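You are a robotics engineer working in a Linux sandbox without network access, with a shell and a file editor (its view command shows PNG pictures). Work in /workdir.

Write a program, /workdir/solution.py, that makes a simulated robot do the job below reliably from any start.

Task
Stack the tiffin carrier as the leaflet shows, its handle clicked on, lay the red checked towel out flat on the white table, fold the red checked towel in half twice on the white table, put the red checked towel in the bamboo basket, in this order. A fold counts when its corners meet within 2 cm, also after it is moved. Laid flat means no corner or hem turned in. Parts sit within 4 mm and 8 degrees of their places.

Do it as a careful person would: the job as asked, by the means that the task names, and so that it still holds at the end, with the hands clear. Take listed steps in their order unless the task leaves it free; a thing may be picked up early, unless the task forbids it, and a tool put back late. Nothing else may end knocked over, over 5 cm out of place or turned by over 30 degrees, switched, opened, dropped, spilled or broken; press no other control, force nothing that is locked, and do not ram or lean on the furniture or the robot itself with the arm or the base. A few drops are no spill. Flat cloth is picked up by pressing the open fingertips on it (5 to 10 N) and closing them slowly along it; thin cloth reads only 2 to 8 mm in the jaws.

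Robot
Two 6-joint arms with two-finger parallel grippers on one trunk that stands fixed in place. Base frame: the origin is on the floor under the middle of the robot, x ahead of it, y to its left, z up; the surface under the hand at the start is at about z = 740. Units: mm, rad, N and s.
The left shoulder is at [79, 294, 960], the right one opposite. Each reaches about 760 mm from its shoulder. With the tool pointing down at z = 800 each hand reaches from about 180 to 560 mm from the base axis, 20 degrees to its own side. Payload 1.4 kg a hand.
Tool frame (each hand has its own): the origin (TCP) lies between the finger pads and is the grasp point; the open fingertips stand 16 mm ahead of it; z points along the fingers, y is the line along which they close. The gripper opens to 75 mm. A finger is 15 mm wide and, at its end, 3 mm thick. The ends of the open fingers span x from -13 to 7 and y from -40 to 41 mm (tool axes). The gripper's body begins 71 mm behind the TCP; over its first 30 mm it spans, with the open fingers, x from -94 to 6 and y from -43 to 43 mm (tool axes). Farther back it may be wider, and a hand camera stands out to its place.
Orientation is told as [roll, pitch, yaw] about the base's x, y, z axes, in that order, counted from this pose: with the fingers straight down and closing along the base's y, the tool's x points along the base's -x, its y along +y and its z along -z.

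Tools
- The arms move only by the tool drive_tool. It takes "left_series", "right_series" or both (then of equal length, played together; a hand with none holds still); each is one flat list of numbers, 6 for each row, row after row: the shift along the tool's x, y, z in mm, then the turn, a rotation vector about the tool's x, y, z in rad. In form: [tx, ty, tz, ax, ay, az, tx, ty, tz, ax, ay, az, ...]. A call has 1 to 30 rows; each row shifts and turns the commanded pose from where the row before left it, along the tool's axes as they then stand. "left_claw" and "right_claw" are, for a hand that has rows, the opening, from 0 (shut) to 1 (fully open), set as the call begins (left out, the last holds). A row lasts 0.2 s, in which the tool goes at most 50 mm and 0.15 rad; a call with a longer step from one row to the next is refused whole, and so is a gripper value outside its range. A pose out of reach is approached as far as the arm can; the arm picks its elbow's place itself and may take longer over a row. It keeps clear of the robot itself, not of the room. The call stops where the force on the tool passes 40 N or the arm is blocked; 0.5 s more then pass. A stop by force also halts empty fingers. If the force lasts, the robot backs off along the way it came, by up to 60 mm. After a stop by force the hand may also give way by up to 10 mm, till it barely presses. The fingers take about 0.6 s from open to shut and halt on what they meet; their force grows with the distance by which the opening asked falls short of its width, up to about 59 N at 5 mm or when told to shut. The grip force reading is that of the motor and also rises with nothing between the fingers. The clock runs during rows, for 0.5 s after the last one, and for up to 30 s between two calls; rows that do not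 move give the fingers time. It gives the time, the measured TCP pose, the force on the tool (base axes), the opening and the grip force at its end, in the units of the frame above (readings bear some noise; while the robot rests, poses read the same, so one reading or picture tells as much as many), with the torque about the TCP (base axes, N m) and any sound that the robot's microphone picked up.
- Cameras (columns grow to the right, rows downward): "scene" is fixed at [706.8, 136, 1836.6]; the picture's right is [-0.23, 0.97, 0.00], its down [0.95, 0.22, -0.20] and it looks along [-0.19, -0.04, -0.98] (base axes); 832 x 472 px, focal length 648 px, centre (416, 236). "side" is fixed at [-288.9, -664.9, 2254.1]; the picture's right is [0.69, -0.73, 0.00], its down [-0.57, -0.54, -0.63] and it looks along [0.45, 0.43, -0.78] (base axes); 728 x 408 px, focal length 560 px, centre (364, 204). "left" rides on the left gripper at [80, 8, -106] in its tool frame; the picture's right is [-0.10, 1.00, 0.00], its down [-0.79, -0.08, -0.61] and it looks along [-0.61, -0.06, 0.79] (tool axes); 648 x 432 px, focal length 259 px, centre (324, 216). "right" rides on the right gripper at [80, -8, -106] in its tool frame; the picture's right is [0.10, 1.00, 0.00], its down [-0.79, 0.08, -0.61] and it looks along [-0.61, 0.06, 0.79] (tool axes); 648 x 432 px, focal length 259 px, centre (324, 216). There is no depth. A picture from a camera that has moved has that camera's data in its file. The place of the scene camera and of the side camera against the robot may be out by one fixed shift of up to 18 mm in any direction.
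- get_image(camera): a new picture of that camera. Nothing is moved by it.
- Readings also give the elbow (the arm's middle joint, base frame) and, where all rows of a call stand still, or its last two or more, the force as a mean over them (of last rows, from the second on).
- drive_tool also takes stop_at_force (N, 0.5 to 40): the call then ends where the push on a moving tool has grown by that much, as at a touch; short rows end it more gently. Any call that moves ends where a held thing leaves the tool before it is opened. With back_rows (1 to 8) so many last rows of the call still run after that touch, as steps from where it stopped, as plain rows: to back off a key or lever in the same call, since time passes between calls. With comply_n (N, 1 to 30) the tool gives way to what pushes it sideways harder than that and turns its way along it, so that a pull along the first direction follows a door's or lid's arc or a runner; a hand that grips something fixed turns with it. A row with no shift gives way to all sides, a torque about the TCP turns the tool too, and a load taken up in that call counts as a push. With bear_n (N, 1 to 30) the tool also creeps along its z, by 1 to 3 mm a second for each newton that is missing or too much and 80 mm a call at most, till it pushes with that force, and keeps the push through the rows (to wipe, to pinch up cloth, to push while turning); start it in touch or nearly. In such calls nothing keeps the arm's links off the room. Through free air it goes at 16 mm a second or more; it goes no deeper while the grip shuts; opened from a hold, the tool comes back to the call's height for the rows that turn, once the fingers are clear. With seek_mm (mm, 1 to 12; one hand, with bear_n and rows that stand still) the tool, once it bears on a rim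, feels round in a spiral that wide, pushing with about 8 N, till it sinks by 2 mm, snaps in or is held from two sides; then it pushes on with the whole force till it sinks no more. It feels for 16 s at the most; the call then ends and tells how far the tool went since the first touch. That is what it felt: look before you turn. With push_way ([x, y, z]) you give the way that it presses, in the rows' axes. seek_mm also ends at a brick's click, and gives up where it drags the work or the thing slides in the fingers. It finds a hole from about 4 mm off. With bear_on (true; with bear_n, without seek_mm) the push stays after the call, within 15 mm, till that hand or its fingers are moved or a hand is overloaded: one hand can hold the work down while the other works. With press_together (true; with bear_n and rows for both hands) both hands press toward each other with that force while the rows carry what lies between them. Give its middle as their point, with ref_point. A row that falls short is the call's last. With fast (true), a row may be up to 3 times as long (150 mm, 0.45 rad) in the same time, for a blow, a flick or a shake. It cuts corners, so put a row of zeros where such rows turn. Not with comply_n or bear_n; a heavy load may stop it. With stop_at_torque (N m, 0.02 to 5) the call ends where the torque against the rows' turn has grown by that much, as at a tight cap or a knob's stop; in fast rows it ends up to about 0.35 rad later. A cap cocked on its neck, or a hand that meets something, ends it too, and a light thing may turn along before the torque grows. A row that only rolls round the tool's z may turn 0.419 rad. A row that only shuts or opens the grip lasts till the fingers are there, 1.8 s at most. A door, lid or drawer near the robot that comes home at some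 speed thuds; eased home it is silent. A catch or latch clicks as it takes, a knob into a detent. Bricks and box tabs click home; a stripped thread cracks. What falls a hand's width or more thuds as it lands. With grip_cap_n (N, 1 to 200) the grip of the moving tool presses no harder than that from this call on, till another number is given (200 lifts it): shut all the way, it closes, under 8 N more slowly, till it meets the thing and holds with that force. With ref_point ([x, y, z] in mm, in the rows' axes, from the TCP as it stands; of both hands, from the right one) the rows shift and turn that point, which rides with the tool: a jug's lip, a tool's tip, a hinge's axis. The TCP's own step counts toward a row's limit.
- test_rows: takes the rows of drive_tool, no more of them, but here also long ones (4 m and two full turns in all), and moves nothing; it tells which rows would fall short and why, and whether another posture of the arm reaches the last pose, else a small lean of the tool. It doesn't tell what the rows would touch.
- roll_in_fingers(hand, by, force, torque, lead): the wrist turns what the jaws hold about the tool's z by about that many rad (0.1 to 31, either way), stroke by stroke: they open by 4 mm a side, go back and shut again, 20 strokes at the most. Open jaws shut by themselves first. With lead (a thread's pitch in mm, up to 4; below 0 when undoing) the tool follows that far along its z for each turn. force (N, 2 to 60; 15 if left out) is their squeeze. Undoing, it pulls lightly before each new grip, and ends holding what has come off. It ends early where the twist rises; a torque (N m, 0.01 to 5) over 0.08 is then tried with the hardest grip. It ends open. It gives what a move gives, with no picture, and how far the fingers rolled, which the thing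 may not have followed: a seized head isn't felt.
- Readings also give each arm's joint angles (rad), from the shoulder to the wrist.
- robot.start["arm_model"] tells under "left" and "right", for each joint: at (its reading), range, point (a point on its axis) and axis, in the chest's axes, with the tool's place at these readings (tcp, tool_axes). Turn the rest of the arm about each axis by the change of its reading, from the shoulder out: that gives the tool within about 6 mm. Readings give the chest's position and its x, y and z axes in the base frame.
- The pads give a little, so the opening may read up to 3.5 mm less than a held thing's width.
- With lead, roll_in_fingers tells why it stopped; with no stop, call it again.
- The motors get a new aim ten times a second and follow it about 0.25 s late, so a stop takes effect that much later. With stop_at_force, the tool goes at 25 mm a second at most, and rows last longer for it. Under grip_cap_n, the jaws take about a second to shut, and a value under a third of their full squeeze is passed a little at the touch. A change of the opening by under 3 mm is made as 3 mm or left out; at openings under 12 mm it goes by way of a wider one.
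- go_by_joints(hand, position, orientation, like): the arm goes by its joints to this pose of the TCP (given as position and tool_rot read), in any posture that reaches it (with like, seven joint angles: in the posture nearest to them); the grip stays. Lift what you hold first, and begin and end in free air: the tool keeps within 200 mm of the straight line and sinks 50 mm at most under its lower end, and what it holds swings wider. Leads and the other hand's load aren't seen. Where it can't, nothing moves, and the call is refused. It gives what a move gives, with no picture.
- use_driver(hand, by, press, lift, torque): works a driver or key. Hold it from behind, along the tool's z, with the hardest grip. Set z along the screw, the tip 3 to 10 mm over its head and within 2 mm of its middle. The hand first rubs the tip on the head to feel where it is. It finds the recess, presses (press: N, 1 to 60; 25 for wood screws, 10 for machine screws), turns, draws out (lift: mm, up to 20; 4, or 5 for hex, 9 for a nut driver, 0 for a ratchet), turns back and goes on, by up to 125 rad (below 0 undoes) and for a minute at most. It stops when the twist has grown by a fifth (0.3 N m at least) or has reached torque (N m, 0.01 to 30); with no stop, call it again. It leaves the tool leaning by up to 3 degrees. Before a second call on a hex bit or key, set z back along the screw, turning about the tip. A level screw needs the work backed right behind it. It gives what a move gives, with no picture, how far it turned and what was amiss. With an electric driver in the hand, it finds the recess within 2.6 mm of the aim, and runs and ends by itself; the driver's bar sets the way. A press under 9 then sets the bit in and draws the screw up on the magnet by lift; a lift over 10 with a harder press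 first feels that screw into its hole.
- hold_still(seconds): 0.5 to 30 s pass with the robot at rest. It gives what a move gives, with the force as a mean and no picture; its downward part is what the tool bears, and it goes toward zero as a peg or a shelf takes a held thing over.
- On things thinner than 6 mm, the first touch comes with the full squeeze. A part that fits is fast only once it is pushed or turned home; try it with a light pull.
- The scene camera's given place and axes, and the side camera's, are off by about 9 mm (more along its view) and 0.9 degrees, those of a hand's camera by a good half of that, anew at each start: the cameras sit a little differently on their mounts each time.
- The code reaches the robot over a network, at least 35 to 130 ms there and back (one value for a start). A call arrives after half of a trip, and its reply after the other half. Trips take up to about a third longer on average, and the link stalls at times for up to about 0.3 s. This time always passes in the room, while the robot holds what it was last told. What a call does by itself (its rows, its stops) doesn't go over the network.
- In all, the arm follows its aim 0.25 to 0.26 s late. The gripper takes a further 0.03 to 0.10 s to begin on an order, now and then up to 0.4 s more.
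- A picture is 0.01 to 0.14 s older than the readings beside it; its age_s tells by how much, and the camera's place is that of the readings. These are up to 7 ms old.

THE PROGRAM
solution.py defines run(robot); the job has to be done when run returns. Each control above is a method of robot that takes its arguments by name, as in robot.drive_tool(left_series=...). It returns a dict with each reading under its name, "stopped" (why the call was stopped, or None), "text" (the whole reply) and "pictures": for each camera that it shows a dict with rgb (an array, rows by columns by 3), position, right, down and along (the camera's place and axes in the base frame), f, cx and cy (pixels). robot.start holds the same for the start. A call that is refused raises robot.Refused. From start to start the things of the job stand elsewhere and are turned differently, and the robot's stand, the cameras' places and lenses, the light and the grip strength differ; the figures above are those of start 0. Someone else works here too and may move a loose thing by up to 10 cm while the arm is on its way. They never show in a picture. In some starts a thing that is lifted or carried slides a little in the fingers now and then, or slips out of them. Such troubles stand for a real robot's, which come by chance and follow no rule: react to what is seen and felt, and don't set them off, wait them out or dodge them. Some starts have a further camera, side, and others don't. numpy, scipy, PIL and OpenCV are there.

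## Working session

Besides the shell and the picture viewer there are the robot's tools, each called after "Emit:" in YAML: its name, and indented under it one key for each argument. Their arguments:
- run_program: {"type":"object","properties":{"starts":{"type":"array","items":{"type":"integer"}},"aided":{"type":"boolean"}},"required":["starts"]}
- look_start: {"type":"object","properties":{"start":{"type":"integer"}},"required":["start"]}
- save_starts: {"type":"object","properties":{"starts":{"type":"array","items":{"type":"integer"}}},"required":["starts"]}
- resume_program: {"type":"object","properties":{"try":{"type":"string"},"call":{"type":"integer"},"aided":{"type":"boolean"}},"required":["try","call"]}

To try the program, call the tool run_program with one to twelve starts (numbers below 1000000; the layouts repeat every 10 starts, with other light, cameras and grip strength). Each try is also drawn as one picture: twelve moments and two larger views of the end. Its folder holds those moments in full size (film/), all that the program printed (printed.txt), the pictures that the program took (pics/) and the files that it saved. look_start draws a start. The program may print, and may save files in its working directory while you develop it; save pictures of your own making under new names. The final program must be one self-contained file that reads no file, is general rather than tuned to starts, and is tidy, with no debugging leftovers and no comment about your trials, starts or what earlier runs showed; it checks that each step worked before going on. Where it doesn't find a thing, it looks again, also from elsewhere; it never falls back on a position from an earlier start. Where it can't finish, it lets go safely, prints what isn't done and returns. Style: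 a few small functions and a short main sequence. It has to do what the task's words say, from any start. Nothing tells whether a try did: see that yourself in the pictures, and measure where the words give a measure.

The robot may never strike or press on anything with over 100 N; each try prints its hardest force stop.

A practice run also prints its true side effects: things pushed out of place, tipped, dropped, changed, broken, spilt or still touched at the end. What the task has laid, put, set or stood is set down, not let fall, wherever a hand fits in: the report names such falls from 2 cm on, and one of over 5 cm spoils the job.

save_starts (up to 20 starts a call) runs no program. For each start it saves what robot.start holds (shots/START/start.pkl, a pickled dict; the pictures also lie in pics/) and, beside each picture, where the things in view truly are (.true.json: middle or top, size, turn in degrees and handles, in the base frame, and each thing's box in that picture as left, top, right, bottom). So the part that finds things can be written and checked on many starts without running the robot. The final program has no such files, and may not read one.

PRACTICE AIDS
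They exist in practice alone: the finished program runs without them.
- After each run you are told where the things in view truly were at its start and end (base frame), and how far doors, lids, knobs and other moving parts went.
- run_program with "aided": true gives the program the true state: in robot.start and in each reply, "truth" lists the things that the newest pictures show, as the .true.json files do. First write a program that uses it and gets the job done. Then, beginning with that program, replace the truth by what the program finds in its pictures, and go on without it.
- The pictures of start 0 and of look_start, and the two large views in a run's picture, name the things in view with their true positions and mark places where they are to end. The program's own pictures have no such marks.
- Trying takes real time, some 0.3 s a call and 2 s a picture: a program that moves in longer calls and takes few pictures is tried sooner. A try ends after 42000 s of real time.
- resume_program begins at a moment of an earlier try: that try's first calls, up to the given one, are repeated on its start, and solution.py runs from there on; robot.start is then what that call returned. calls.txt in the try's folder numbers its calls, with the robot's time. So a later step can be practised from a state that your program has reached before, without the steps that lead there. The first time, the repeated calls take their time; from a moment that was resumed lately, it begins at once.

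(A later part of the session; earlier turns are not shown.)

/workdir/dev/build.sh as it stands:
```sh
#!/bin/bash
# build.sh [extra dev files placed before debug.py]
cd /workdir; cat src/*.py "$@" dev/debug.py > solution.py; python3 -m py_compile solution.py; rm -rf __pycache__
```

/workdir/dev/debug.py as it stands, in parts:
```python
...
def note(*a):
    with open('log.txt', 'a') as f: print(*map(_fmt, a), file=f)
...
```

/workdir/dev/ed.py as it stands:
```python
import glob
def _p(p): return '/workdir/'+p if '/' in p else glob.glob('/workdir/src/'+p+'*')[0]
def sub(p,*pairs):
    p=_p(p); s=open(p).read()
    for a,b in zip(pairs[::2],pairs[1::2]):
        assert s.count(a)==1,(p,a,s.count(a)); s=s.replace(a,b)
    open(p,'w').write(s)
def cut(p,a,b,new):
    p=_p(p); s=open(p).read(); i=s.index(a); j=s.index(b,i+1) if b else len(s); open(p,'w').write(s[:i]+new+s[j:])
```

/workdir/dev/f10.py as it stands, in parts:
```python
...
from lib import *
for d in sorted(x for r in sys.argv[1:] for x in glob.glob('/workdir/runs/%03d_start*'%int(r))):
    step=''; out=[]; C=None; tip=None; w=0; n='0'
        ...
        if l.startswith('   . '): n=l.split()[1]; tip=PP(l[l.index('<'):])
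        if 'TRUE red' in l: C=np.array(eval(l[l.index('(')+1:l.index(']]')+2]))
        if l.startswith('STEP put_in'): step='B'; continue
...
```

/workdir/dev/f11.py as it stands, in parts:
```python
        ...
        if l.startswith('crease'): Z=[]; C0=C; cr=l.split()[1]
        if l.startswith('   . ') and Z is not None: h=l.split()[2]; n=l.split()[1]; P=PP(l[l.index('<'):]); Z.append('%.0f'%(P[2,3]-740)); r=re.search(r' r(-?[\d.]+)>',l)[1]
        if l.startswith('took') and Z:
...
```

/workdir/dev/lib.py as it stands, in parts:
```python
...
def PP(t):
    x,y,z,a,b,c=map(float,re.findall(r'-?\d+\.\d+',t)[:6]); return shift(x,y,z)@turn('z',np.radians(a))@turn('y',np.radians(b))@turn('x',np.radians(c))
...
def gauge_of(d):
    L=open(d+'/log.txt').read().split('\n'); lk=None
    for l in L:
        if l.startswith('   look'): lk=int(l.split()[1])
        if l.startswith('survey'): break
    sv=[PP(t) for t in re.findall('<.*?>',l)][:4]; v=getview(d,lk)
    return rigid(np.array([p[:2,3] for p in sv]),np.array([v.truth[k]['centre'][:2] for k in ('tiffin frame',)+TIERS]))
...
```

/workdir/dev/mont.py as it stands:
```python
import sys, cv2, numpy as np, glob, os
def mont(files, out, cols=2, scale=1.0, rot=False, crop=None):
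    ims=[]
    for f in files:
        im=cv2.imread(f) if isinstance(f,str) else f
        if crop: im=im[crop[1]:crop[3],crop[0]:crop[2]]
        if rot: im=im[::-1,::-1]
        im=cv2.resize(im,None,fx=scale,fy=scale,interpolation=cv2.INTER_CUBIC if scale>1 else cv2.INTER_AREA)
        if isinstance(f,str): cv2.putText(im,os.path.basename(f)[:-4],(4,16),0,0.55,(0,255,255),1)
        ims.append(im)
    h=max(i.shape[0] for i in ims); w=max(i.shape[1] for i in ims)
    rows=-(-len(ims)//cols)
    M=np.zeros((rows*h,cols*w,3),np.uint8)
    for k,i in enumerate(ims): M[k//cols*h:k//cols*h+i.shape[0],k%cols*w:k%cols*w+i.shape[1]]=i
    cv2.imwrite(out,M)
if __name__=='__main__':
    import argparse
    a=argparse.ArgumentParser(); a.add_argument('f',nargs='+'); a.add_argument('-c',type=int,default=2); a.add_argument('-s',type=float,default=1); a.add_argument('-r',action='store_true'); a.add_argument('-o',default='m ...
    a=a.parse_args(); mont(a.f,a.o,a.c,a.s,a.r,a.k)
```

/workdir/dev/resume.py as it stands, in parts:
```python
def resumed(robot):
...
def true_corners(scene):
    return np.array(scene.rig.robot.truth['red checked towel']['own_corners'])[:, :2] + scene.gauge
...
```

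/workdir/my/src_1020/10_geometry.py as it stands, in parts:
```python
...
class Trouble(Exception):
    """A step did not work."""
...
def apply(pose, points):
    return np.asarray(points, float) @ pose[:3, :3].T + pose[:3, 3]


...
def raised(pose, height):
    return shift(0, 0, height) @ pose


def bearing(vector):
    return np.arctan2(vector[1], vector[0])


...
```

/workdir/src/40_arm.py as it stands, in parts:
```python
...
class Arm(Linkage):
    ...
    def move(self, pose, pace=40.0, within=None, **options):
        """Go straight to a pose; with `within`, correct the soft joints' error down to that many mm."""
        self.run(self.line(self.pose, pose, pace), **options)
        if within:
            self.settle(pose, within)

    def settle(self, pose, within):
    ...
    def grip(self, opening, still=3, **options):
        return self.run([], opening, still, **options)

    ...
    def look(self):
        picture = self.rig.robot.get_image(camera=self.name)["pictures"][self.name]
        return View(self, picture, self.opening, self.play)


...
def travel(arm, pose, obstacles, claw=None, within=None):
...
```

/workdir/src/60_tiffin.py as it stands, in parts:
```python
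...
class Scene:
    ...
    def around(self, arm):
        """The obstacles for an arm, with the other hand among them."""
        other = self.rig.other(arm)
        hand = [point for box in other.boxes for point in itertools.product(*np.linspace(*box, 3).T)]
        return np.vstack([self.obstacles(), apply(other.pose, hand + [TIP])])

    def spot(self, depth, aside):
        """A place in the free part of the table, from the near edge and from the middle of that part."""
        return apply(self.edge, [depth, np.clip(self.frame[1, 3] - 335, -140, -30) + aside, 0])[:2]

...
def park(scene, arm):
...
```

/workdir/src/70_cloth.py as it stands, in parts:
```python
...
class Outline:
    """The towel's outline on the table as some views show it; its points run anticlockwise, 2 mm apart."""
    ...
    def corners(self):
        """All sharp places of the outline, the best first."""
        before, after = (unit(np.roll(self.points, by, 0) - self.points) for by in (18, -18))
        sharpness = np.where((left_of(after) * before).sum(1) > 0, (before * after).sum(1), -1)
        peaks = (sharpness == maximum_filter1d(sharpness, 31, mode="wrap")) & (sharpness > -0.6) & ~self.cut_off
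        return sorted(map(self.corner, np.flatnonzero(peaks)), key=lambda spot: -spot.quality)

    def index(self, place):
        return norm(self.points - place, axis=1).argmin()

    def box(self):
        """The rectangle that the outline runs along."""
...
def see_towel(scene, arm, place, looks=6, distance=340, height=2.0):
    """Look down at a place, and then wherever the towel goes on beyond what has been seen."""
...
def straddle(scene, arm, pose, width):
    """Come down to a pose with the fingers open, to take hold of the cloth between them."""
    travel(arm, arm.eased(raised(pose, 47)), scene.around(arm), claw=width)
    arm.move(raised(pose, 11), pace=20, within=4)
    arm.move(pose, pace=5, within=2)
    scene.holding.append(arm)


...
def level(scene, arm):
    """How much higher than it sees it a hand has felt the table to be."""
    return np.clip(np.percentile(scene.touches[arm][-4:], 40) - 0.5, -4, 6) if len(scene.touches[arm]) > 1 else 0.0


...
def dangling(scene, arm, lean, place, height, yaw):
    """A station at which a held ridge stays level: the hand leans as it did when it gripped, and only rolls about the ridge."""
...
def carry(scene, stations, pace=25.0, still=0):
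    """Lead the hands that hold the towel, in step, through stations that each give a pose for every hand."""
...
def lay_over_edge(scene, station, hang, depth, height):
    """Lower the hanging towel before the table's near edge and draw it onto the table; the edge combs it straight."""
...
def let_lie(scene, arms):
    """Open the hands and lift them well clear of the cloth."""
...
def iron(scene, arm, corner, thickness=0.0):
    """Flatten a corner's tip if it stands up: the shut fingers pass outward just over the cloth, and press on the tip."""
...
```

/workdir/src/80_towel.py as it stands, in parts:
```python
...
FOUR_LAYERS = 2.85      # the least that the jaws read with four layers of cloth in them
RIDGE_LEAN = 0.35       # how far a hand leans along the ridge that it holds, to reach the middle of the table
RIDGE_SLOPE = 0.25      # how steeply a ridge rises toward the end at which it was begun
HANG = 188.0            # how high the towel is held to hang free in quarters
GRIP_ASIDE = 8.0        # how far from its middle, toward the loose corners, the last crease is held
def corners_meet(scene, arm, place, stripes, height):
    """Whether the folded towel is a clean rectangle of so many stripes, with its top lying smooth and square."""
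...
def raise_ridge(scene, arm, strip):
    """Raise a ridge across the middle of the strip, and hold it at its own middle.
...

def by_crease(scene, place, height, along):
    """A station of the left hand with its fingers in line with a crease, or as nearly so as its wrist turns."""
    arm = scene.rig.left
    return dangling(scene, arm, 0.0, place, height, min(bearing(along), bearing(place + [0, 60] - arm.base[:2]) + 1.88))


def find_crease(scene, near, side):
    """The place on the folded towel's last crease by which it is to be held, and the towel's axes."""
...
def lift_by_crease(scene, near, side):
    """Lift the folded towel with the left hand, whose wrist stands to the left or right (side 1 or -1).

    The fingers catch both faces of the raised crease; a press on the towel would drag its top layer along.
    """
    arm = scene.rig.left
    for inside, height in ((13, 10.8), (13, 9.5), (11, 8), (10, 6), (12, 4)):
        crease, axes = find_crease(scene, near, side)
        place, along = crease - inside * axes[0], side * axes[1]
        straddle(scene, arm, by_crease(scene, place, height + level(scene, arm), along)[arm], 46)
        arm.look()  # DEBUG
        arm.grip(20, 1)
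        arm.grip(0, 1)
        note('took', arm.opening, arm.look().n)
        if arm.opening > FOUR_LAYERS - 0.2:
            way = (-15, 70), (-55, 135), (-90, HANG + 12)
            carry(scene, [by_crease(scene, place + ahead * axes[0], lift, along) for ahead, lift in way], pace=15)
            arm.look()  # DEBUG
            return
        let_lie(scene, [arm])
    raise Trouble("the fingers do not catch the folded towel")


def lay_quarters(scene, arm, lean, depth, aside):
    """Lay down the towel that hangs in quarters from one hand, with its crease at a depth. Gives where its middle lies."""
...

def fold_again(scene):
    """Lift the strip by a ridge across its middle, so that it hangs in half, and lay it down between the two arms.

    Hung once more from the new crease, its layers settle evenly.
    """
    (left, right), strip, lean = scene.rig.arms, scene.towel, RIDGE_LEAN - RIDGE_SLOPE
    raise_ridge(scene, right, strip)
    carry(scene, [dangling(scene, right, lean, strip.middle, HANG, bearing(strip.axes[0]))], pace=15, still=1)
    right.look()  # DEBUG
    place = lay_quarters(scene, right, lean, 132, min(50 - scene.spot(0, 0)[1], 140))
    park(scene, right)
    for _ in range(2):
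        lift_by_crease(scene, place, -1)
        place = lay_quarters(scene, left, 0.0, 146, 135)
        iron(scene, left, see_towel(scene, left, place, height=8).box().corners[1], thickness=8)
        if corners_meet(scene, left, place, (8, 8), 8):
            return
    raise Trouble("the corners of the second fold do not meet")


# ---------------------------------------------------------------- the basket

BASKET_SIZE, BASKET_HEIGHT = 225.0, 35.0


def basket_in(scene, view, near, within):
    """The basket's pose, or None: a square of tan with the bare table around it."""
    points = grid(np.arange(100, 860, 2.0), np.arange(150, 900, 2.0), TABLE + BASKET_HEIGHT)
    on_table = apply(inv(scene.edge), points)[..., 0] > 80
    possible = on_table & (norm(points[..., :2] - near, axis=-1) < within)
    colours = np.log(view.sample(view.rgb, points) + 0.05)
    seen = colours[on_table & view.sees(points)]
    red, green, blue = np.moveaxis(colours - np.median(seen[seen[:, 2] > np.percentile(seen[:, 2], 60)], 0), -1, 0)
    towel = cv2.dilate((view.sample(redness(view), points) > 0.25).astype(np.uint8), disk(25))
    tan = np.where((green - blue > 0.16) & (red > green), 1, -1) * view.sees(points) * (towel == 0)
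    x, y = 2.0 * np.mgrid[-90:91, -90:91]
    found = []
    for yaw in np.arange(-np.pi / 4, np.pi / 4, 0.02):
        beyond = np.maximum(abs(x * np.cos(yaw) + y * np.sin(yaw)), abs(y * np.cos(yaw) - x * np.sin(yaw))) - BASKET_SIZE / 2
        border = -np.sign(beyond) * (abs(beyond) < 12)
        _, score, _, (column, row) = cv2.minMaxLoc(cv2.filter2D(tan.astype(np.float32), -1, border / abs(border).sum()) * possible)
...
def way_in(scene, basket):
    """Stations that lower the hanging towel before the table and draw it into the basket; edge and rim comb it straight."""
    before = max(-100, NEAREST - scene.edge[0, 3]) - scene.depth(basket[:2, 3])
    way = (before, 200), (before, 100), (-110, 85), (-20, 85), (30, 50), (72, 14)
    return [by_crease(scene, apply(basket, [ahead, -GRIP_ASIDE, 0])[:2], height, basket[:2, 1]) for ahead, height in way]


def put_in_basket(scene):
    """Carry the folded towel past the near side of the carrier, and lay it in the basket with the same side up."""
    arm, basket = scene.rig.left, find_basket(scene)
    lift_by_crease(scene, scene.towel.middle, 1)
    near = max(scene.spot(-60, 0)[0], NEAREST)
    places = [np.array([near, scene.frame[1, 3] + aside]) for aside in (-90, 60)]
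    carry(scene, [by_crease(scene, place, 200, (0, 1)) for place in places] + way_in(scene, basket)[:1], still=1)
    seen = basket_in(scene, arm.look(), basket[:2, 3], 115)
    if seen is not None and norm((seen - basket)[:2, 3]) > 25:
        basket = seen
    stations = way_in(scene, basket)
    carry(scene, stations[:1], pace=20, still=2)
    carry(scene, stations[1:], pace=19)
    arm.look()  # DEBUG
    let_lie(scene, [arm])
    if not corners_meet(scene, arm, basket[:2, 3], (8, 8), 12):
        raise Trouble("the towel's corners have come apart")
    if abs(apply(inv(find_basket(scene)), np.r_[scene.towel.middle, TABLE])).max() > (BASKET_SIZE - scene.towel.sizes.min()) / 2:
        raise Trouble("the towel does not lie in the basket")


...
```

```bash
cd /workdir/dev; cat > f12.py <<'EOF'
# catches: top_z before, at 20, after; yaw; outcome
from lib import *
for d in sorted(x for r in sys.argv[1:] for x in glob.glob('/workdir/runs/%03d_start*'%int(r))):
    L=[]; top=0; C=None
    for l in open(d+'/log.txt'):
        if l.startswith('   . '): L.append([l.split()[1],l.split()[2],PP(l[l.index('<'):]),float(l.split(' op ')[1].split()[0]),top,C,float(re.search(r'\| y(-?[\d.]+)',l)[1]),float(re.search(r' r(-?[\d.]+)>',l)[1])])
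        if 'TRUE red' in l:
            C=np.array(eval(l[l.index('(')+1:l.index(']]')+2])); top=int(float(l.split(',')[-1].strip(')\n')))-740
            if L: L[-1][4:6]=top,C
        if l.startswith('took') and len(L)>5 and L[-2][3]>10:
            o=np.argsort(-L[-5][5][:,2]); k=-3
            while L[k][2][2,3]<785: k-=1
            print(d[-12:].replace('_start',':'),L[-1][0],L[-1][1],'y%d r%d'%tuple(L[-1][6:8]),'z',*['%.0f'%(e[2][2,3]-740) for e in L[-3:]],'top',L[k][4],*[e[4] for e in L[-3:]],'op',L[-1][3],'mv',(L[-2][5]-L[k][5])[o,0],(L[-1][5]-L[k][5])[o,0])
EOF
python3 f12.py 64 65 66 70 71 72 73 | cut -c1-120
```

```text
/064:75 667 l y81 r0 z 8 7 12 top 31 32 30 35 op 4.2 mv [1 0 0 0] [7 5 3 1]
/064:79 620 l y81 r0 z 8 8 9 top 17 17 17 22 op 4.2 mv [0 0 0 0] [1 1 1 1]
/064:80 612 l y82 r0 z 9 6 6 top 25 25 23 34 op 3.4 mv [0 0 0 0] [-1 -1  0 -1]
/064:81 604 l y82 r0 z 8 6 6 top 17 17 22 25 op 3.3 mv [1 0 0 1] [10  5  5  9]
/064:87 665 l y81 r0 z 10 8 9 top 18 18 18 32 op 3.0 mv [0 0 0 0] [3 3 2 3]
/065:65 610 l y82 r0 z 11 10 10 top 19 19 19 26 op 3.0 mv [0 0 0 0] [ 0 -1  0 -1]
/066:88 2152 l y82 r0 z 9 5 7 top 19 19 19 25 op 3.1 mv [2 0 1 0] [10  6  9  6]
/066:89 1693 l y81 r0 z 10 10 9 top 16 16 16 21 op 3.2 mv [0 0 0 0] [4 3 3 2]
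/066:89 2088 l y82 r0 z 11 9 10 top 15 15 15 23 op 4.0 mv [0 0 0 0] [5 5 4 5]
/066:90 1827 l y80 r0 z 9 8 9 top 23 23 23 32 op 2.8 mv [ 0 -1  0  0] [0 0 0 0]
/066:91 664 l y81 r0 z 10 11 14 top 19 19 19 23 op 3.2 mv [0 0 0 0] [3 3 3 3]
/066:92 1615 l y82 r0 z 9 8 8 top 16 16 16 22 op 3.2 mv [0 0 0 0] [4 4 4 4]
/066:94 588 l y84 r0 z 11 11 11 top 16 16 17 23 op 3.0 mv [0 0 0 0] [1 0 1 0]
/066:95 663 l y83 r0 z 9 7 9 top 17 17 16 26 op 3.4 mv [0 0 0 0] [6 6 6 6]
/066:96 1253 l y81 r0 z 8 8 10 top 21 21 21 27 op 3.0 mv [0 0 0 0] [3 3 3 3]
/066:96 2301 l y81 r0 z 10 8 9 top 41 40 34 39 op 3.4 mv [8 7 7 4] [17 17 13  9]
/066:97 596 l y82 r0 z 9 9 9 top 18 18 18 34 op 3.4 mv [ 0  0 -1  0] [ 1  0 -1  0]
/070:65 596 r y91 r-10 z 9 6 7 top 20 20 18 22 op 3.0 mv [0 0 0 0] [1 1 0 1]
/070:65 642 l y82 r0 z 9 9 9 top 19 19 19 22 op 3.2 mv [0 0 0 0] [0 0 0 0]
071:100 1332 r y86 r-14 z 10 8 12 top 20 20 22 25 op 2.9 mv [6 5 5 5] [10 14 13 13]
071:100 1385 l y82 r0 z 12 15 17 top 18 18 18 22 op 2.3 mv [0 0 0 0] [2 1 2 1]
071:100 1402 l y82 r0 z 9 10 10 top 18 18 18 23 op 3.0 mv [0 0 0 0] [4 5 4 5]
071:101 1049 r y91 r-14 z 10 7 7 top 19 18 21 30 op 3.2 mv [13  9  9  9] [23  9  8  9]
071:101 1705 r y94 r-10 z 10 8 12 top 43 29 28 30 op 3.4 mv [16 12 15 14] [34 15 23 19]
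071:101 3020 r y86 r-14 z 11 8 9 top 21 22 24 33 op 3.0 mv [13  9 10 10] [27 11 11 12]
071:101 3541 r y89 r-14 z 10 7 8 top 20 20 20 20 op 0.0 mv [11 10 11 11] [16 15 15 15]
071:101 3564 r y89 r-16 z 9 6 3 top 20 20 20 20 op 0.0 mv [12 11 11 11] [21 20 21 21]
071:101 3588 r y90 r-20 z 10 5 2 top 20 20 20 20 op 0.0 mv [13 13 13 13] [24 24 23 23]
071:102 812 r y98 r-10 z 9 7 9 top 17 17 21 43 op 3.5 mv [7 2 2 2] [42  6  5  5]
071:102 1232 r y91 r-10 z 10 10 11 top 23 24 24 31 op 2.9 mv [7 4 0 0] [20 17  6 -2]
071:102 1687 r y88 r-10 z 10 8 10 top 17 17 22 28 op 3.2 mv [11  9  9  9] [23 11 11 10]
071:102 1735 l y81 r0 z 10 9 11 top 22 22 22 28 op 2.9 mv [0 0 0 0] [8 4 4 3]
071:102 2329 r y90 r-13 z 10 10 10 top 26 26 26 28 op 1.9 mv [2 3 3 3] [-1 -1  0  1]
071:102 2352 r y90 r-15 z 9 6 7 top 27 27 30 34 op 2.2 mv [12  9  8  8] [9 6 6 6]
071:102 2375 r y88 r-17 z 8 6 6 top 27 28 27 31 op 2.2 mv [14 12 11 11] [15 13 13 12]
071:102 2398 r y86 r-13 z 7 5 6 top 27 27 32 29 op 1.9 mv [11 10 10 10] [8 8 8 9]
071:102 2851 r y99 r-7 z 8 8 10 top 16 17 43 48 op 3.8 mv [14  4  4  4] [27  7  7  7]
071:103 900 r y92 r-17 z 15 12 11 top 18 17 17 33 op 3.4 mv [9 9 9 9] [22 23 21 21]
071:103 944 l y83 r-6 z 9 10 9 top 17 17 17 18 op 0.0 mv [1 0 0 0] [2 0 1 0]
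071:103 961 l y83 r-7 z 9 7 14 top 17 17 18 27 op 2.2 mv [5 5 4 5] [13 13 12 12]
071:103 984 l y83 r-14 z 10 7 11 top 15 15 15 36 op 2.2 mv [10 10  9  9] [29 30 29 28]
071:103 1007 l y84 r-17 z 10 6 5 top 15 16 16 31 op 3.4 mv [8 8 8 8] [12 12 12 12]
071:105 705 r y93 r-10 z 6 7 9 top 17 17 18 26 op 3.1 mv [-1  0  0  0] [1 2 1 1]
071:105 754 l y82 r0 z 9 9 9 top 18 18 18 35 op 3.1 mv [0 0 0 0] [1 1 1 1]
071:107 821 r y98 r-10 z 9 8 10 top 18 18 18 26 op 3.0 mv [ 0  0 -1  0] [7 8 8 9]
071:107 867 l y82 r0 z 10 8 9 top 19 19 19 23 op 3.6 mv [0 0 0 0] [1 1 1 1]
/071:98 594 r y94 r-13 z 11 10 10 top 32 31 30 41 op 3.0 mv [1 1 8 5] [15 12 19 18]
/071:98 641 l y83 r0 z 9 7 9 top 26 26 28 40 op 4.2 mv [2 2 1 2] [6 5 4 6]
/071:98 1372 r y92 r-14 z 11 12 12 top 19 19 19 28 op 3.0 mv [0 1 1 1] [5 6 6 4]
/071:98 1877 r y92 r-18 z 12 12 15 top 18 18 18 36 op 2.7 mv [5 5 5 5] [14 16 16 16]
/071:98 1927 l y83 r0 z 6 9 9 top 19 19 19 26 op 3.0 mv [0 0 0 0] [1 1 1 1]
/071:99 945 r y88 r-17 z 11 8 10 top 18 16 17 31 op 3.4 mv [7 6 7 6] [7 4 7 4]
/071:99 1655 r y89 r-14 z 10 10 13 top 29 32 31 30 op 2.7 mv [1 0 0 1] [9 8 7 7]
/071:99 2025 r y88 r-14 z 9 7 13 top 20 20 20 29 op 2.7 mv [7 6 6 6] [14 16 16 15]
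/071:99 2072 l y81 r0 z 10 10 10 top 19 19 20 29 op 3.0 mv [ 0  0  0 -1] [-3 -3 -3 -3]
/072:65 601 l y-88 r0 z 9 9 10 top 20 20 20 23 op 3.5 mv [0 0 0 0] [2 0 1 2]
/072:65 646 l y-89 r0 z 9 8 8 top 17 17 25 34 op 3.0 mv [17  0  1  1] [25  2  1  1]
/072:65 667 l y-81 r0 z 9 8 13 top 25 25 25 31 op 2.4 mv [-1  0  0 -1] [1 2 3 2]
/072:65 686 l y-81 r0 z 6 6 9 top 24 24 23 29 op 3.0 mv [0 0 0 0] [4 4 4 4]
/072:65 707 l y-84 r0 z 9 9 11 top 27 27 27 29 op 2.7 mv [-1  0  0 -1] [0 1 2 0]
/072:65 736 l y86 r0 z 10 8 9 top 23 23 24 26 op 2.7 mv [-1  0  0  0] [-2 -1 -1 -1]
073:108 872 l y-91 r0 z 9 9 10 top 17 17 17 21 op 3.3 mv [0 0 0 0] [5 4 3 3]
073:108 919 l y87 r0 z 9 9 10 top 15 15 15 20 op 4.4 mv [0 0 0 0] [1 1 1 2]
073:109 960 l y-91 r3 z 9 7 7 top 17 17 18 36 op 3.0 mv [4 1 0 0] [31  6  5  5]
073:109 1004 l y-87 r3 z 10 9 7 top 19 19 19 25 op 1.9 mv [0 0 0 0] [-1 -1  6 -1]
073:109 1019 l y-88 r3 z 8 7 7 top 23 23 22 26 op 1.9 mv [0 0 0 0] [-1 -1 -1 -2]
073:109 1035 l y-88 r3 z 6 6 5 top 22 22 22 25 op 1.9 mv [0 0 0 0] [0 0 0 0]
073:109 1051 l y-88 r3 z 4 4 5 top 22 22 23 24 op 2.4 mv [2 2 3 2] [0 1 4 1]
073:109 1066 l y-87 r3 z 4 4 4 top 22 22 24 24 op 2.4 mv [3 2 5 1] [-1 -1  3 -1]
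073:111 1212 l y-92 r0 z 12 10 9 top 20 20 20 25 op 3.4 mv [0 0 0 0] [ 2  1  0 -1]
073:111 1255 l y-90 r0 z 10 9 11 top 16 16 21 34 op 3.0 mv [2 1 0 0] [26  2  1  1]
073:112 1083 l y-93 r0 z 10 7 8 top 19 19 19 20 op 5.3 mv [0 0 0 0] [2 2 2 2]
073:112 1130 l y82 r0 z 11 10 11 top 18 18 17 25 op 3.1 mv [0 0 0 0] [2 1 1 2]
073:115 1838 l y-87 r0 z 11 11 14 top 18 18 20 46 op 3.1 mv [ 0  0  0 -3] [ 7  8 19 -6]
073:115 1881 l y-85 r0 z 11 11 11 top 20 20 20 19 op 1.8 mv [0 0 0 0] [ 0  6 -1  0]
073:115 1898 l y-84 r0 z 10 9 9 top 19 19 19 19 op 1.8 mv [0 0 0 0] [-2 -2 -2  0]
073:115 1915 l y-83 r0 z 9 7 7 top 19 19 19 18 op 1.8 mv [0 0 0 0] [0 0 0 0]
073:115 1930 l y-84 r0 z 6 6 5 top 18 18 18 18 op 1.8 mv [0 0 0 0] [-1  0  0  0]
073:115 1945 l y-82 r0 z 6 5 5 top 18 18 18 18 op 2.3 mv [0 0 0 0] [-1 -2 -1 -1]
073:117 683 l y-89 r0 z 10 9 9 top 18 18 18 25 op 3.3 mv [0 0 0 0] [0 0 0 0]
073:117 738 l y-89 r0 z 10 10 7 top 16 16 16 27 op 3.6 mv [0 0 0 0] [0 0 0 0]
073:117 787 l y81 r0 z 9 9 11 top 16 16 17 27 op 4.2 mv [-1  0  1  0] [ 0  1 -1 -1]
```

```bash
cd /workdir/dev; cat > e.py <<'EOF'
from ed import *
sub('80_towel','''    for inside, height in ((13, 10.8), (13, 9.5), (11, 8), (10, 6), (12, 4)):
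        crease, axes = find_crease(scene, near, side)
        place, along = crease - inside * axes[0], side * axes[1]
        straddle(scene, arm, by_crease(scene, place, height + level(scene, arm), along)[arm], 46)
        arm.look()  # DEBUG
        arm.grip(20, 1)
''','''    for inside, height in ((12, 9), (13, 8), (11, 7), (10, 6), (12, 4)):
        crease, axes = find_crease(scene, near, side)
        place, along = crease - inside * axes[0], side * axes[1]
        pose = by_crease(scene, place, height + level(scene, arm), along)[arm]
        straddle(scene, arm, raised(pose, 4.5), 46)
        arm.grip(19, 1)
        arm.move(pose, pace=3, within=1.5)
        arm.look()  # DEBUG
''')
EOF
python3 e.py; cat > x32.py <<'EOF'
def run(robot):
    scene = resumed(robot); left, right = scene.rig.arms
    for a in scene.rig.arms: scene.touches[a] += [0.5] * 3
    note('STEP', 'fold_again'); strip, lean = scene.towel, RIDGE_LEAN - RIDGE_SLOPE
    raise_ridge(scene, right, strip)
    carry(scene, [dangling(scene, right, lean, strip.middle, HANG, bearing(strip.axes[0]))], pace=15, still=1); right.look()
    place = lay_quarters(scene, right, lean, 132, min(50 - scene.spot(0, 0)[1], 140)); park(scene, right)
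    for k in range(8):
        lift_by_crease(scene, place, -1)
        place = lay_quarters(scene, left, 0.0, 156, 135)
        C = true_corners(scene)
        if cdist(C, C).max() > 25: break
EOF
./build.sh dev/resume.py dev/x32.py
```

```text
(no output)
```

Emit:
resume_program:
  try: "042_start65"
  call: 554
  aided: true

```text
start 65: the program ran to its end; ended at 1029 s after 200 calls; force stops 0; side effects: none; picture: runs/078_start65/film.png
truly, at the start (base frame, mm): tiffin frame middle [416.0, 352.0, 831.0], turned -90.0 degrees; rice tier middle [466.0, 29.0, 766.0], turned 1.0 degrees; rendang tier middle [439.0, 195.0, 766.0], turned 175.0 degrees; green bean tier middle [569.0, 353.0, 766.0], turned -97.0 degrees; tiffin lid middle [642.0, 22.0, 753.0], turned 119.0 degrees; tiffin handle middle [580.0, 185.0, 749.0], turned -99.0 degrees; red checked towel middle [466.0, -245.0, 760.0], its own corners [[522.0, -164.0, 751.0], [500.0, -269.0, 741.0], [382.0, -347.0, 741.0], [472.0, -179.0, 741.0]], 20% lying open; white table top [737.0, 340.0, 740.0], turned -90.0 degrees; towel basket top [479.0, 593.0, 744.0], turned -92.0 degrees
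truly, at the end (base frame, mm): tiffin frame middle [416.0, 351.0, 831.0], turned -90.0 degrees; rice tier middle [415.0, 350.0, 770.0], turned 90.0 degrees; rendang tier middle [415.0, 350.0, 816.0], turned -89.0 degrees; green bean tier middle [415.0, 350.0, 862.0], turned -89.0 degrees; tiffin lid middle [417.0, 352.0, 895.0], turned 114.0 degrees; tiffin handle middle [416.0, 351.0, 923.0], turned 91.0 degrees; red checked towel middle [391.0, 105.0, 744.0], its own corners [[332.0, 24.0, 751.0], [308.0, 29.0, 740.0], [312.0, 23.0, 742.0], [310.0, 25.0, 743.0]], 25% lying open; white table top [737.0, 340.0, 740.0], turned -90.0 degrees; towel basket top [479.0, 593.0, 744.0], turned -92.0 degrees; leaflet middle [872.0, 295.0, 873.0], turned -78.0 degrees
un_path>.Trouble: the fingers do not catch the folded towel
```

```bash
cd /workdir/dev; python3 f10.py 78; python3 f12.py 78
```

```text
078:65@0 
    w3.8 H -5,-7,1 > D16 2,-2 6,5 14,-1 z8 
    t3.5 H -8,-7,-4 > D9 0,2 2,1 3,3 z8 
    t4.1 H -11,-9,-8 > D9 -1,3 1,3 1,4 z8 
    t2.7 H -21,-21,-25 > D21 -17,-3 -15,-4 -19,2 z10 t1.9 t1.9 t1.9 t1.9 
/078:65 603 l y-88 r0 z 13 9 10 top 19 18 18 21 op 3.5 mv [0 0 0 0] [4 3 1 2]
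/078:65 626 l y-89 r0 z 12 10 8 top 16 17 17 22 op 4.1 mv [0 0 0 0] [ 0 -1  0  0]
/078:65 650 l y-89 r0 z 12 9 10 top 16 18 18 26 op 2.7 mv [ 8 -1  0 -1] [20  2  2  2]
/078:65 674 l y-85 r0 z 10 8 6 top 22 22 22 20 op 1.9 mv [0 0 0 0] [ 2 -3 -2 -3]
/078:65 692 l y-84 r0 z 10 9 9 top 21 21 21 21 op 1.9 mv [0 0 0 0] [-3 -4 -5 -5]
/078:65 715 l y-85 r0 z 5 6 5 top 21 21 21 21 op 1.9 mv [0 0 0 0] [-3 -4 -4 -3]
/078:65 733 l y-86 r0 z 10 5 5 top 21 21 21 21 op 1.9 mv [0 0 0 0] [-2 -2 -2 -2]
/078:65 751 l y-86 r0 z 9 4 4 top 21 21 21 21 op 1.9 mv [0 0 0 0] [-4 -4 -4 -4]
```

```bash
cd /workdir/dev; cat > e.py <<'EOF'
from ed import *
cut('80_towel','def by_crease(','# ---------------------------------------------------------------- the basket','''def fold_again(scene):
    """Lift the strip by a ridge across its middle, so that it hangs in half, and lay it down between the two arms."""
    (left, right), strip = scene.rig.arms, scene.towel
    station, aside = functools.partial(dangling, scene, right, RIDGE_LEAN - RIDGE_SLOPE), min(50 - scene.spot(0, 0)[1], 135)
    raise_ridge(scene, right, strip)
    carry(scene, [station(strip.middle, HANG, bearing(strip.axes[0]))], pace=15, still=1)
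    right.look()  # DEBUG
    lay_over_edge(scene, lambda depth, height: station(scene.spot(depth, aside), height, np.pi / 2), HANG, 134, 10)
    let_lie(scene, [right])
    note('LANDED')
    park(scene, right)
    place = scene.spot(80, aside)
    iron(scene, left, see_towel(scene, left, place, height=8).box().corners[1], thickness=8)
    if not corners_meet(scene, left, place, (8, 8), 8):
        raise Trouble("the corners of the second fold do not meet")


def by_crease(scene, axes, place, height):
    """A station of the left hand with its fingers in line with the last crease, or as nearly so as its wrist turns."""
    arm = scene.rig.left
    return dangling(scene, arm, 0.0, place, height, min(bearing(axes[1]), bearing(place + [0, 60] - arm.base[:2]) + 1.88))


def find_crease(scene):
    """The place on the folded towel's last crease by which it is to be held, and the towel's axes."""
    arm = scene.rig.left
    packet = see_towel(scene, arm, scene.towel.middle, distance=400, height=10).box()
    place = packet.middle + [packet.sizes[0] / 2, -GRIP_ASIDE] @ packet.axes
    travel(arm, by_crease(scene, packet.axes, place - 13 * packet.axes[0], 75)[arm], scene.around(arm), claw=0)
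    outline = Outline([arm.look()], scene.edge, 10)
    ahead, aside = packet.axes @ (outline.points[~outline.cut_off] - place).T
    crease = ahead[(abs(ahead) < 35) & (abs(aside) < 50)]
    if not len(crease):
        raise Trouble("the towel is not where it was")
    note('crease', np.median(crease), len(crease), np.ptp(crease))
    return place + np.median(crease) * packet.axes[0], packet.axes


def catch_crease(scene):
    """Catch the folded towel by both faces of its raised crease; a press on it would drag its top layer along.

    Gives the place of the grip and the towel's axes.
    """
    arm = scene.rig.left
    for inside, height in ((13, 10), (13, 9), (11, 8), (10, 6), (12, 4)):
        crease, axes = find_crease(scene)
        place = crease - inside * axes[0]
        straddle(scene, arm, by_crease(scene, axes, place, height + level(scene, arm))[arm], 46)
        arm.look()  # DEBUG
        arm.grip(20, 1)
        arm.grip(0, 1)
        note('took', arm.opening, arm.look().n)
        if arm.opening > FOUR_LAYERS - 0.2:
            return place, axes
        let_lie(scene, [arm])
    raise Trouble("the fingers do not catch the folded towel")


''')
sub('80_towel','by_crease(scene, apply(basket, [ahead, -GRIP_ASIDE, 0])[:2], height, basket[:2, 1])','by_crease(scene, basket[:2, :2].T, apply(basket, [ahead, -GRIP_ASIDE, 0])[:2], height)',
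'by_crease(scene, place, 200, (0, 1))','by_crease(scene, np.eye(2), place, 200)')
EOF
python3 e.py; cat > x32.py <<'EOF'
def run(robot):
    scene = resumed(robot); left, right = scene.rig.arms
    for a in scene.rig.arms: scene.touches[a] += [0.5] * 3
    note('STEP', 'fold_again'); fold_again(scene)
    place, axes = catch_crease(scene); note('LANDED')
    def go(*way, **k): carry(scene, [by_crease(scene, axes, place + a * axes[0], h) for a, h in way], pace=15, **k)
    for top in ([(-15, 70)], [(-15, 70), (-45, 115)], [(-15, 70), (-55, 135), (-75, 150)], [(-15, 70), (-55, 125), (-150, 125)]):
        go(*top, still=2); left.look()
        go((-45, 24), (10, 10)); left.move(by_crease(scene, axes, place + 10 * axes[0], 9)[left], within=2); left.look(); note('LANDED')
    for k in range(3):
        left.grip(12, 4); left.look(); note('LANDED'); left.grip(0, 1); note('took', left.opening, left.look().n)
    go((-15, 70), (-55, 135), (-90, 200)); left.look()
EOF
./build.sh dev/resume.py dev/x32.py
```

```text
(no output)
```

Emit:
resume_program:
  try: "042_start65"
  call: 554
  aided: true

```text
start 65: the program ran to its end; ended at 934 s after 110 calls; force stops 0; side effects: serbet is still touched; picture: runs/079_start65/film.png
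truly, at the start (base frame, mm): tiffin frame middle [416.0, 352.0, 831.0], turned -90.0 degrees; rice tier middle [466.0, 29.0, 766.0], turned 1.0 degrees; rendang tier middle [439.0, 195.0, 766.0], turned 175.0 degrees; green bean tier middle [569.0, 353.0, 766.0], turned -97.0 degrees; tiffin lid middle [642.0, 22.0, 753.0], turned 119.0 degrees; tiffin handle middle [580.0, 185.0, 749.0], turned -99.0 degrees; red checked towel middle [466.0, -245.0, 760.0], its own corners [[522.0, -164.0, 751.0], [500.0, -269.0, 741.0], [382.0, -347.0, 741.0], [472.0, -179.0, 741.0]], 20% lying open; white table top [737.0, 340.0, 740.0], turned -90.0 degrees; towel basket top [479.0, 593.0, 744.0], turned -92.0 degrees
truly, at the end (base frame, mm): tiffin frame middle [416.0, 351.0, 831.0], turned -90.0 degrees; rice tier middle [415.0, 350.0, 770.0], turned 90.0 degrees; rendang tier middle [415.0, 350.0, 816.0], turned -89.0 degrees; green bean tier middle [415.0, 350.0, 862.0], turned -89.0 degrees; tiffin lid middle [417.0, 352.0, 895.0], turned 114.0 degrees; tiffin handle middle [416.0, 351.0, 923.0], turned 91.0 degrees; red checked towel middle [380.0, 54.0, 858.0], its own corners [[365.0, -3.0, 781.0], [398.0, -8.0, 777.0], [378.0, 2.0, 772.0], [368.0, 0.0, 771.0]], 7% lying open; white table top [737.0, 340.0, 740.0], turned -90.0 degrees; towel basket top [479.0, 593.0, 744.0], turned -92.0 degrees
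```

```bash
cd /workdir/dev; python3 f10.py 79; cut -c1-130 ../runs/079_start65/log.txt | awk '/^crease/{p=1} p' | grep -v "^   look" | tail -62
```

```text
079:65@0 
    w3.5 H -6,-10,0 > D13 0,0 1,12 10,5 z7 | D13 0,0 1,12 9,5 z7 [165,165 s19 c81 a2,2] > D11 0,2 0,9 9,3 z7 > D11 1,1 1,9 9,3 z7 > D12 2,2 2,9 10,3 z6 > D20 9,-2 9,6 20,2 z5 > D21 4,2 7,10 19,7 z8 > D22 4,2 7,10 19,7 z9 t3.5 > D21 4,1 7,9 19,6 z9 t4.9 > D21 4,1 7,9 19,6 z9 t4.6 
    t4.6 H -9,-9,-4 
   . 621 l t866 n1 <442.0 46.4 758.6 | y81.0 p0.2 r0.1> F [2.6,-1.5,-0.1] op 46.40
   . 622 l t867 n2 <443.0 45.7 753.1 | y81.1 p0.2 r-0.0> F [-0.9,0.7,0.7] op 46.40
   . 623 l t867 n1 <442.5 47.2 748.5 | y81.1 p-0.3 r0.3> F [-1.7,1.1,1.0] op 46.40
   . 625 l t873 n1 <443.1 47.2 747.4 | y81.0 p-0.5 r0.2> F [-0.7,-0.2,-0.4] op 20.50
      TRUE red checked towel ([[314,-37,748],[323,-32,741],[315,-25,742],[314,-36,742]],0.26,759)
   . 626 l t875 n1 <443.1 47.2 747.5 | y81.0 p-0.5 r0.2> F [-0.2,-0.5,0.7] op 3.50
      TRUE red checked towel ([[316,-34,748],[325,-31,741],[316,-25,742],[316,-32,742]],0.25,762)
took 3.50 627
LANDED
   . 628 l t877 n7 <428.1 46.9 805.5 | y80.0 p-0.0 r0.1> F [-0.3,-0.4,-1.0] op 3.50
      TRUE red checked towel ([[325,-31,747],[334,-28,741],[325,-22,742],[325,-30,741]],0.21,817)
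   . 630 l t879 n8 <451.6 41.2 755.6 | y80.7 p0.0 r-0.3> F [-5.2,2.5,1.1] op 3.50
      TRUE red checked towel ([[323,-30,747],[333,-28,741],[325,-22,742],[325,-29,741]],0.25,768)
   . 631 l t880 n1 <454.6 46.4 751.1 | y81.5 p0.1 r-0.3> F [-4.2,1.6,1.2] op 3.50
      TRUE red checked towel ([[324,-30,748],[333,-27,741],[325,-21,742],[325,-29,741]],0.25,769)
   . 632 l t881 n1 <453.4 46.7 748.2 | y81.6 p0.1 r-0.1> F [3.1,-1.2,-0.3] op 3.50
      TRUE red checked towel ([[324,-30,748],[333,-27,741],[325,-21,742],[325,-29,741]],0.25,766)
      TRUE red checked towel ([[324,-30,748],[333,-27,741],[325,-21,742],[325,-29,741]],0.25,765)
LANDED
   . 634 l t884 n11 <400.6 45.8 849.3 | y78.3 p-0.2 r1.1> F [3.3,-1.0,0.4] op 3.50
      TRUE red checked towel ([[336,-29,747],[346,-26,741],[338,-20,742],[338,-28,742]],0.16,860)
   . 636 l t887 n10 <452.2 42.9 757.3 | y80.9 p0.3 r-1.0> F [-3.6,1.2,0.5] op 3.50
      TRUE red checked towel ([[335,-30,747],[345,-27,741],[337,-20,742],[337,-28,741]],0.23,778)
   . 637 l t888 n1 <453.3 43.6 750.6 | y81.1 p0.1 r-0.5> F [1.5,-1.2,0.3] op 3.50
      TRUE red checked towel ([[335,-30,747],[345,-27,741],[337,-21,742],[337,-28,741]],0.23,773)
   . 638 l t889 n1 <452.9 46.5 747.5 | y81.6 p0.1 r0.2> F [-4.1,2.2,2.0] op 3.50
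      TRUE red checked towel ([[335,-30,747],[345,-27,741],[337,-21,742],[337,-28,741]],0.24,769)
LANDED
   . 640 l t893 n15 <371.6 44.7 882.9 | y75.8 p-0.5 r1.2> F [1.8,-0.4,-0.2] op 3.50
      TRUE red checked towel ([[346,-26,743],[358,-22,741],[346,-18,741],[346,-26,741]],0.11,894)
   . 642 l t896 n13 <451.1 41.8 757.0 | y80.6 p0.5 r-0.6> F [-2.7,1.9,1.6] op 3.50
      TRUE red checked towel ([[337,-25,745],[358,-23,741],[347,-19,741],[346,-27,741]],0.22,790)
   . 643 l t897 n1 <454.1 45.0 751.7 | y81.5 p-0.1 r-0.4> F [-2.0,0.3,0.9] op 3.50
      TRUE red checked towel ([[338,-25,746],[358,-23,741],[347,-19,741],[346,-27,741]],0.22,784)
   . 644 l t898 n1 <454.2 46.7 749.9 | y81.8 p0.3 r-0.1> F [-0.6,-1.0,0.9] op 3.20
      TRUE red checked towel ([[338,-25,746],[358,-23,741],[347,-19,741],[347,-27,741]],0.22,781)
LANDED
   . 646 l t902 n19 <294.6 37.5 859.7 | y67.5 p-0.6 r1.5> F [1.4,-1.2,-0.3] op 3.20
      TRUE red checked towel ([[332,-32,741],[355,-25,741],[344,-23,741],[342,-31,742]],0.11,873)
   . 648 l t906 n14 <449.7 41.2 755.6 | y80.4 p0.3 r-0.6> F [2.3,-1.3,-0.7] op 3.20
      TRUE red checked towel ([[335,-32,747],[355,-25,741],[343,-22,741],[340,-30,742]],0.23,774)
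   . 649 l t907 n1 <453.0 46.1 749.1 | y81.4 p0.1 r0.3> F [-4.7,1.4,1.0] op 3.20
      TRUE red checked towel ([[336,-32,749],[355,-25,741],[343,-22,741],[340,-30,743]],0.23,771)
LANDED
   . 651 l t909 n4 <453.2 46.1 748.8 | y81.6 p0.1 r0.4> F [-1.2,0.5,-0.3] op 11.90
      TRUE red checked towel ([[336,-32,750],[355,-25,741],[343,-22,741],[340,-30,743]],0.24,770)
LANDED
   . 653 l t915 n1 <453.9 45.6 748.9 | y81.6 p0.2 r0.2> F [-0.8,0.2,1.0] op 4.90
took 4.90 654
   . 655 l t916 n4 <453.5 45.9 748.9 | y81.6 p0.1 r0.4> F [0.8,0.1,0.1] op 11.90
      TRUE red checked towel ([[336,-31,750],[355,-25,741],[343,-22,741],[340,-30,743]],0.24,770)
LANDED
   . 657 l t922 n1 <453.8 45.9 748.0 | y81.6 p0.2 r0.3> F [1.2,-0.9,0.5] op 4.60
took 4.60 658
   . 659 l t924 n4 <454.0 46.1 747.5 | y81.7 p0.2 r0.3> F [-0.3,0.2,-0.6] op 11.60
LANDED
   . 661 l t930 n1 <453.7 46.2 747.0 | y81.7 p0.2 r0.2> F [0.7,-1.9,1.3] op 4.60
took 4.60 662
   . 663 l t934 n16 <355.8 41.7 935.1 | y74.1 p-0.3 r0.8> F [0.1,0.5,-0.5] op 4.60
      TRUE red checked towel ([[367,-7,782],[399,-6,777],[374,-1,772],[366,-2,772]],07,947)
      TRUE red checked towel ([[366,-5,781],[400,-7,777],[378,2,772],[368,-1,772]],07,947)
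real 372.28
```

```bash
cd /workdir/dev; cat > x32.py <<'EOF'
def run(robot):
    scene = resumed(robot); left, right = scene.rig.arms
    for a in scene.rig.arms: scene.touches[a] += [0.5] * 3
    note('STEP', 'fold_again'); fold_again(scene)
    place, axes = catch_crease(scene); note('LANDED')
    def go(*way, **k): carry(scene, [by_crease(scene, axes, place + a * axes[0], h) for a, h in way], pace=15, **k)
    for aside in (135, 80, 135, 80):
        go((-15, 70), (-55, 135), (-90, 200)); left.look()
        axes = np.eye(2); place = scene.spot(156, aside)
        lay_over_edge(scene, lambda d, h: by_crease(scene, axes, scene.spot(d, aside), h), HANG + 10, 156, 10)
        left.settle(by_crease(scene, axes, place, 9)[left], 2); note('LANDED')
        left.grip(12, 4); left.look(); note('LANDED'); left.grip(0, 1); note('took', left.opening, left.look().n)
    go((-15, 70), (-55, 135), (-90, 200)); left.look()
EOF
./build.sh dev/resume.py dev/x32.py
```

```text
(no output)
```

Emit:
resume_program:
  try: "042_start65"
  call: 554
  aided: true

```text
start 65: the program ran to its end; ended at 965 s after 115 calls; force stops 0; side effects: serbet is still touched; picture: runs/080_start65/film.png
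truly, at the start (base frame, mm): tiffin frame middle [416.0, 352.0, 831.0], turned -90.0 degrees; rice tier middle [466.0, 29.0, 766.0], turned 1.0 degrees; rendang tier middle [439.0, 195.0, 766.0], turned 175.0 degrees; green bean tier middle [569.0, 353.0, 766.0], turned -97.0 degrees; tiffin lid middle [642.0, 22.0, 753.0], turned 119.0 degrees; tiffin handle middle [580.0, 185.0, 749.0], turned -99.0 degrees; red checked towel middle [466.0, -245.0, 760.0], its own corners [[522.0, -164.0, 751.0], [500.0, -269.0, 741.0], [382.0, -347.0, 741.0], [472.0, -179.0, 741.0]], 20% lying open; white table top [737.0, 340.0, 740.0], turned -90.0 degrees; towel basket top [479.0, 593.0, 744.0], turned -92.0 degrees
truly, at the end (base frame, mm): tiffin frame middle [416.0, 351.0, 831.0], turned -90.0 degrees; rice tier middle [415.0, 350.0, 770.0], turned 90.0 degrees; rendang tier middle [415.0, 350.0, 816.0], turned -89.0 degrees; green bean tier middle [415.0, 350.0, 862.0], turned -89.0 degrees; tiffin lid middle [417.0, 352.0, 895.0], turned 114.0 degrees; tiffin handle middle [416.0, 351.0, 923.0], turned 91.0 degrees; red checked towel middle [395.0, 60.0, 853.0], its own corners [[379.0, 11.0, 774.0], [435.0, 7.0, 774.0], [417.0, 6.0, 768.0], [389.0, 11.0, 766.0]], 7% lying open; white table top [737.0, 340.0, 740.0], turned -90.0 degrees; towel basket top [479.0, 593.0, 744.0], turned -92.0 degrees
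```

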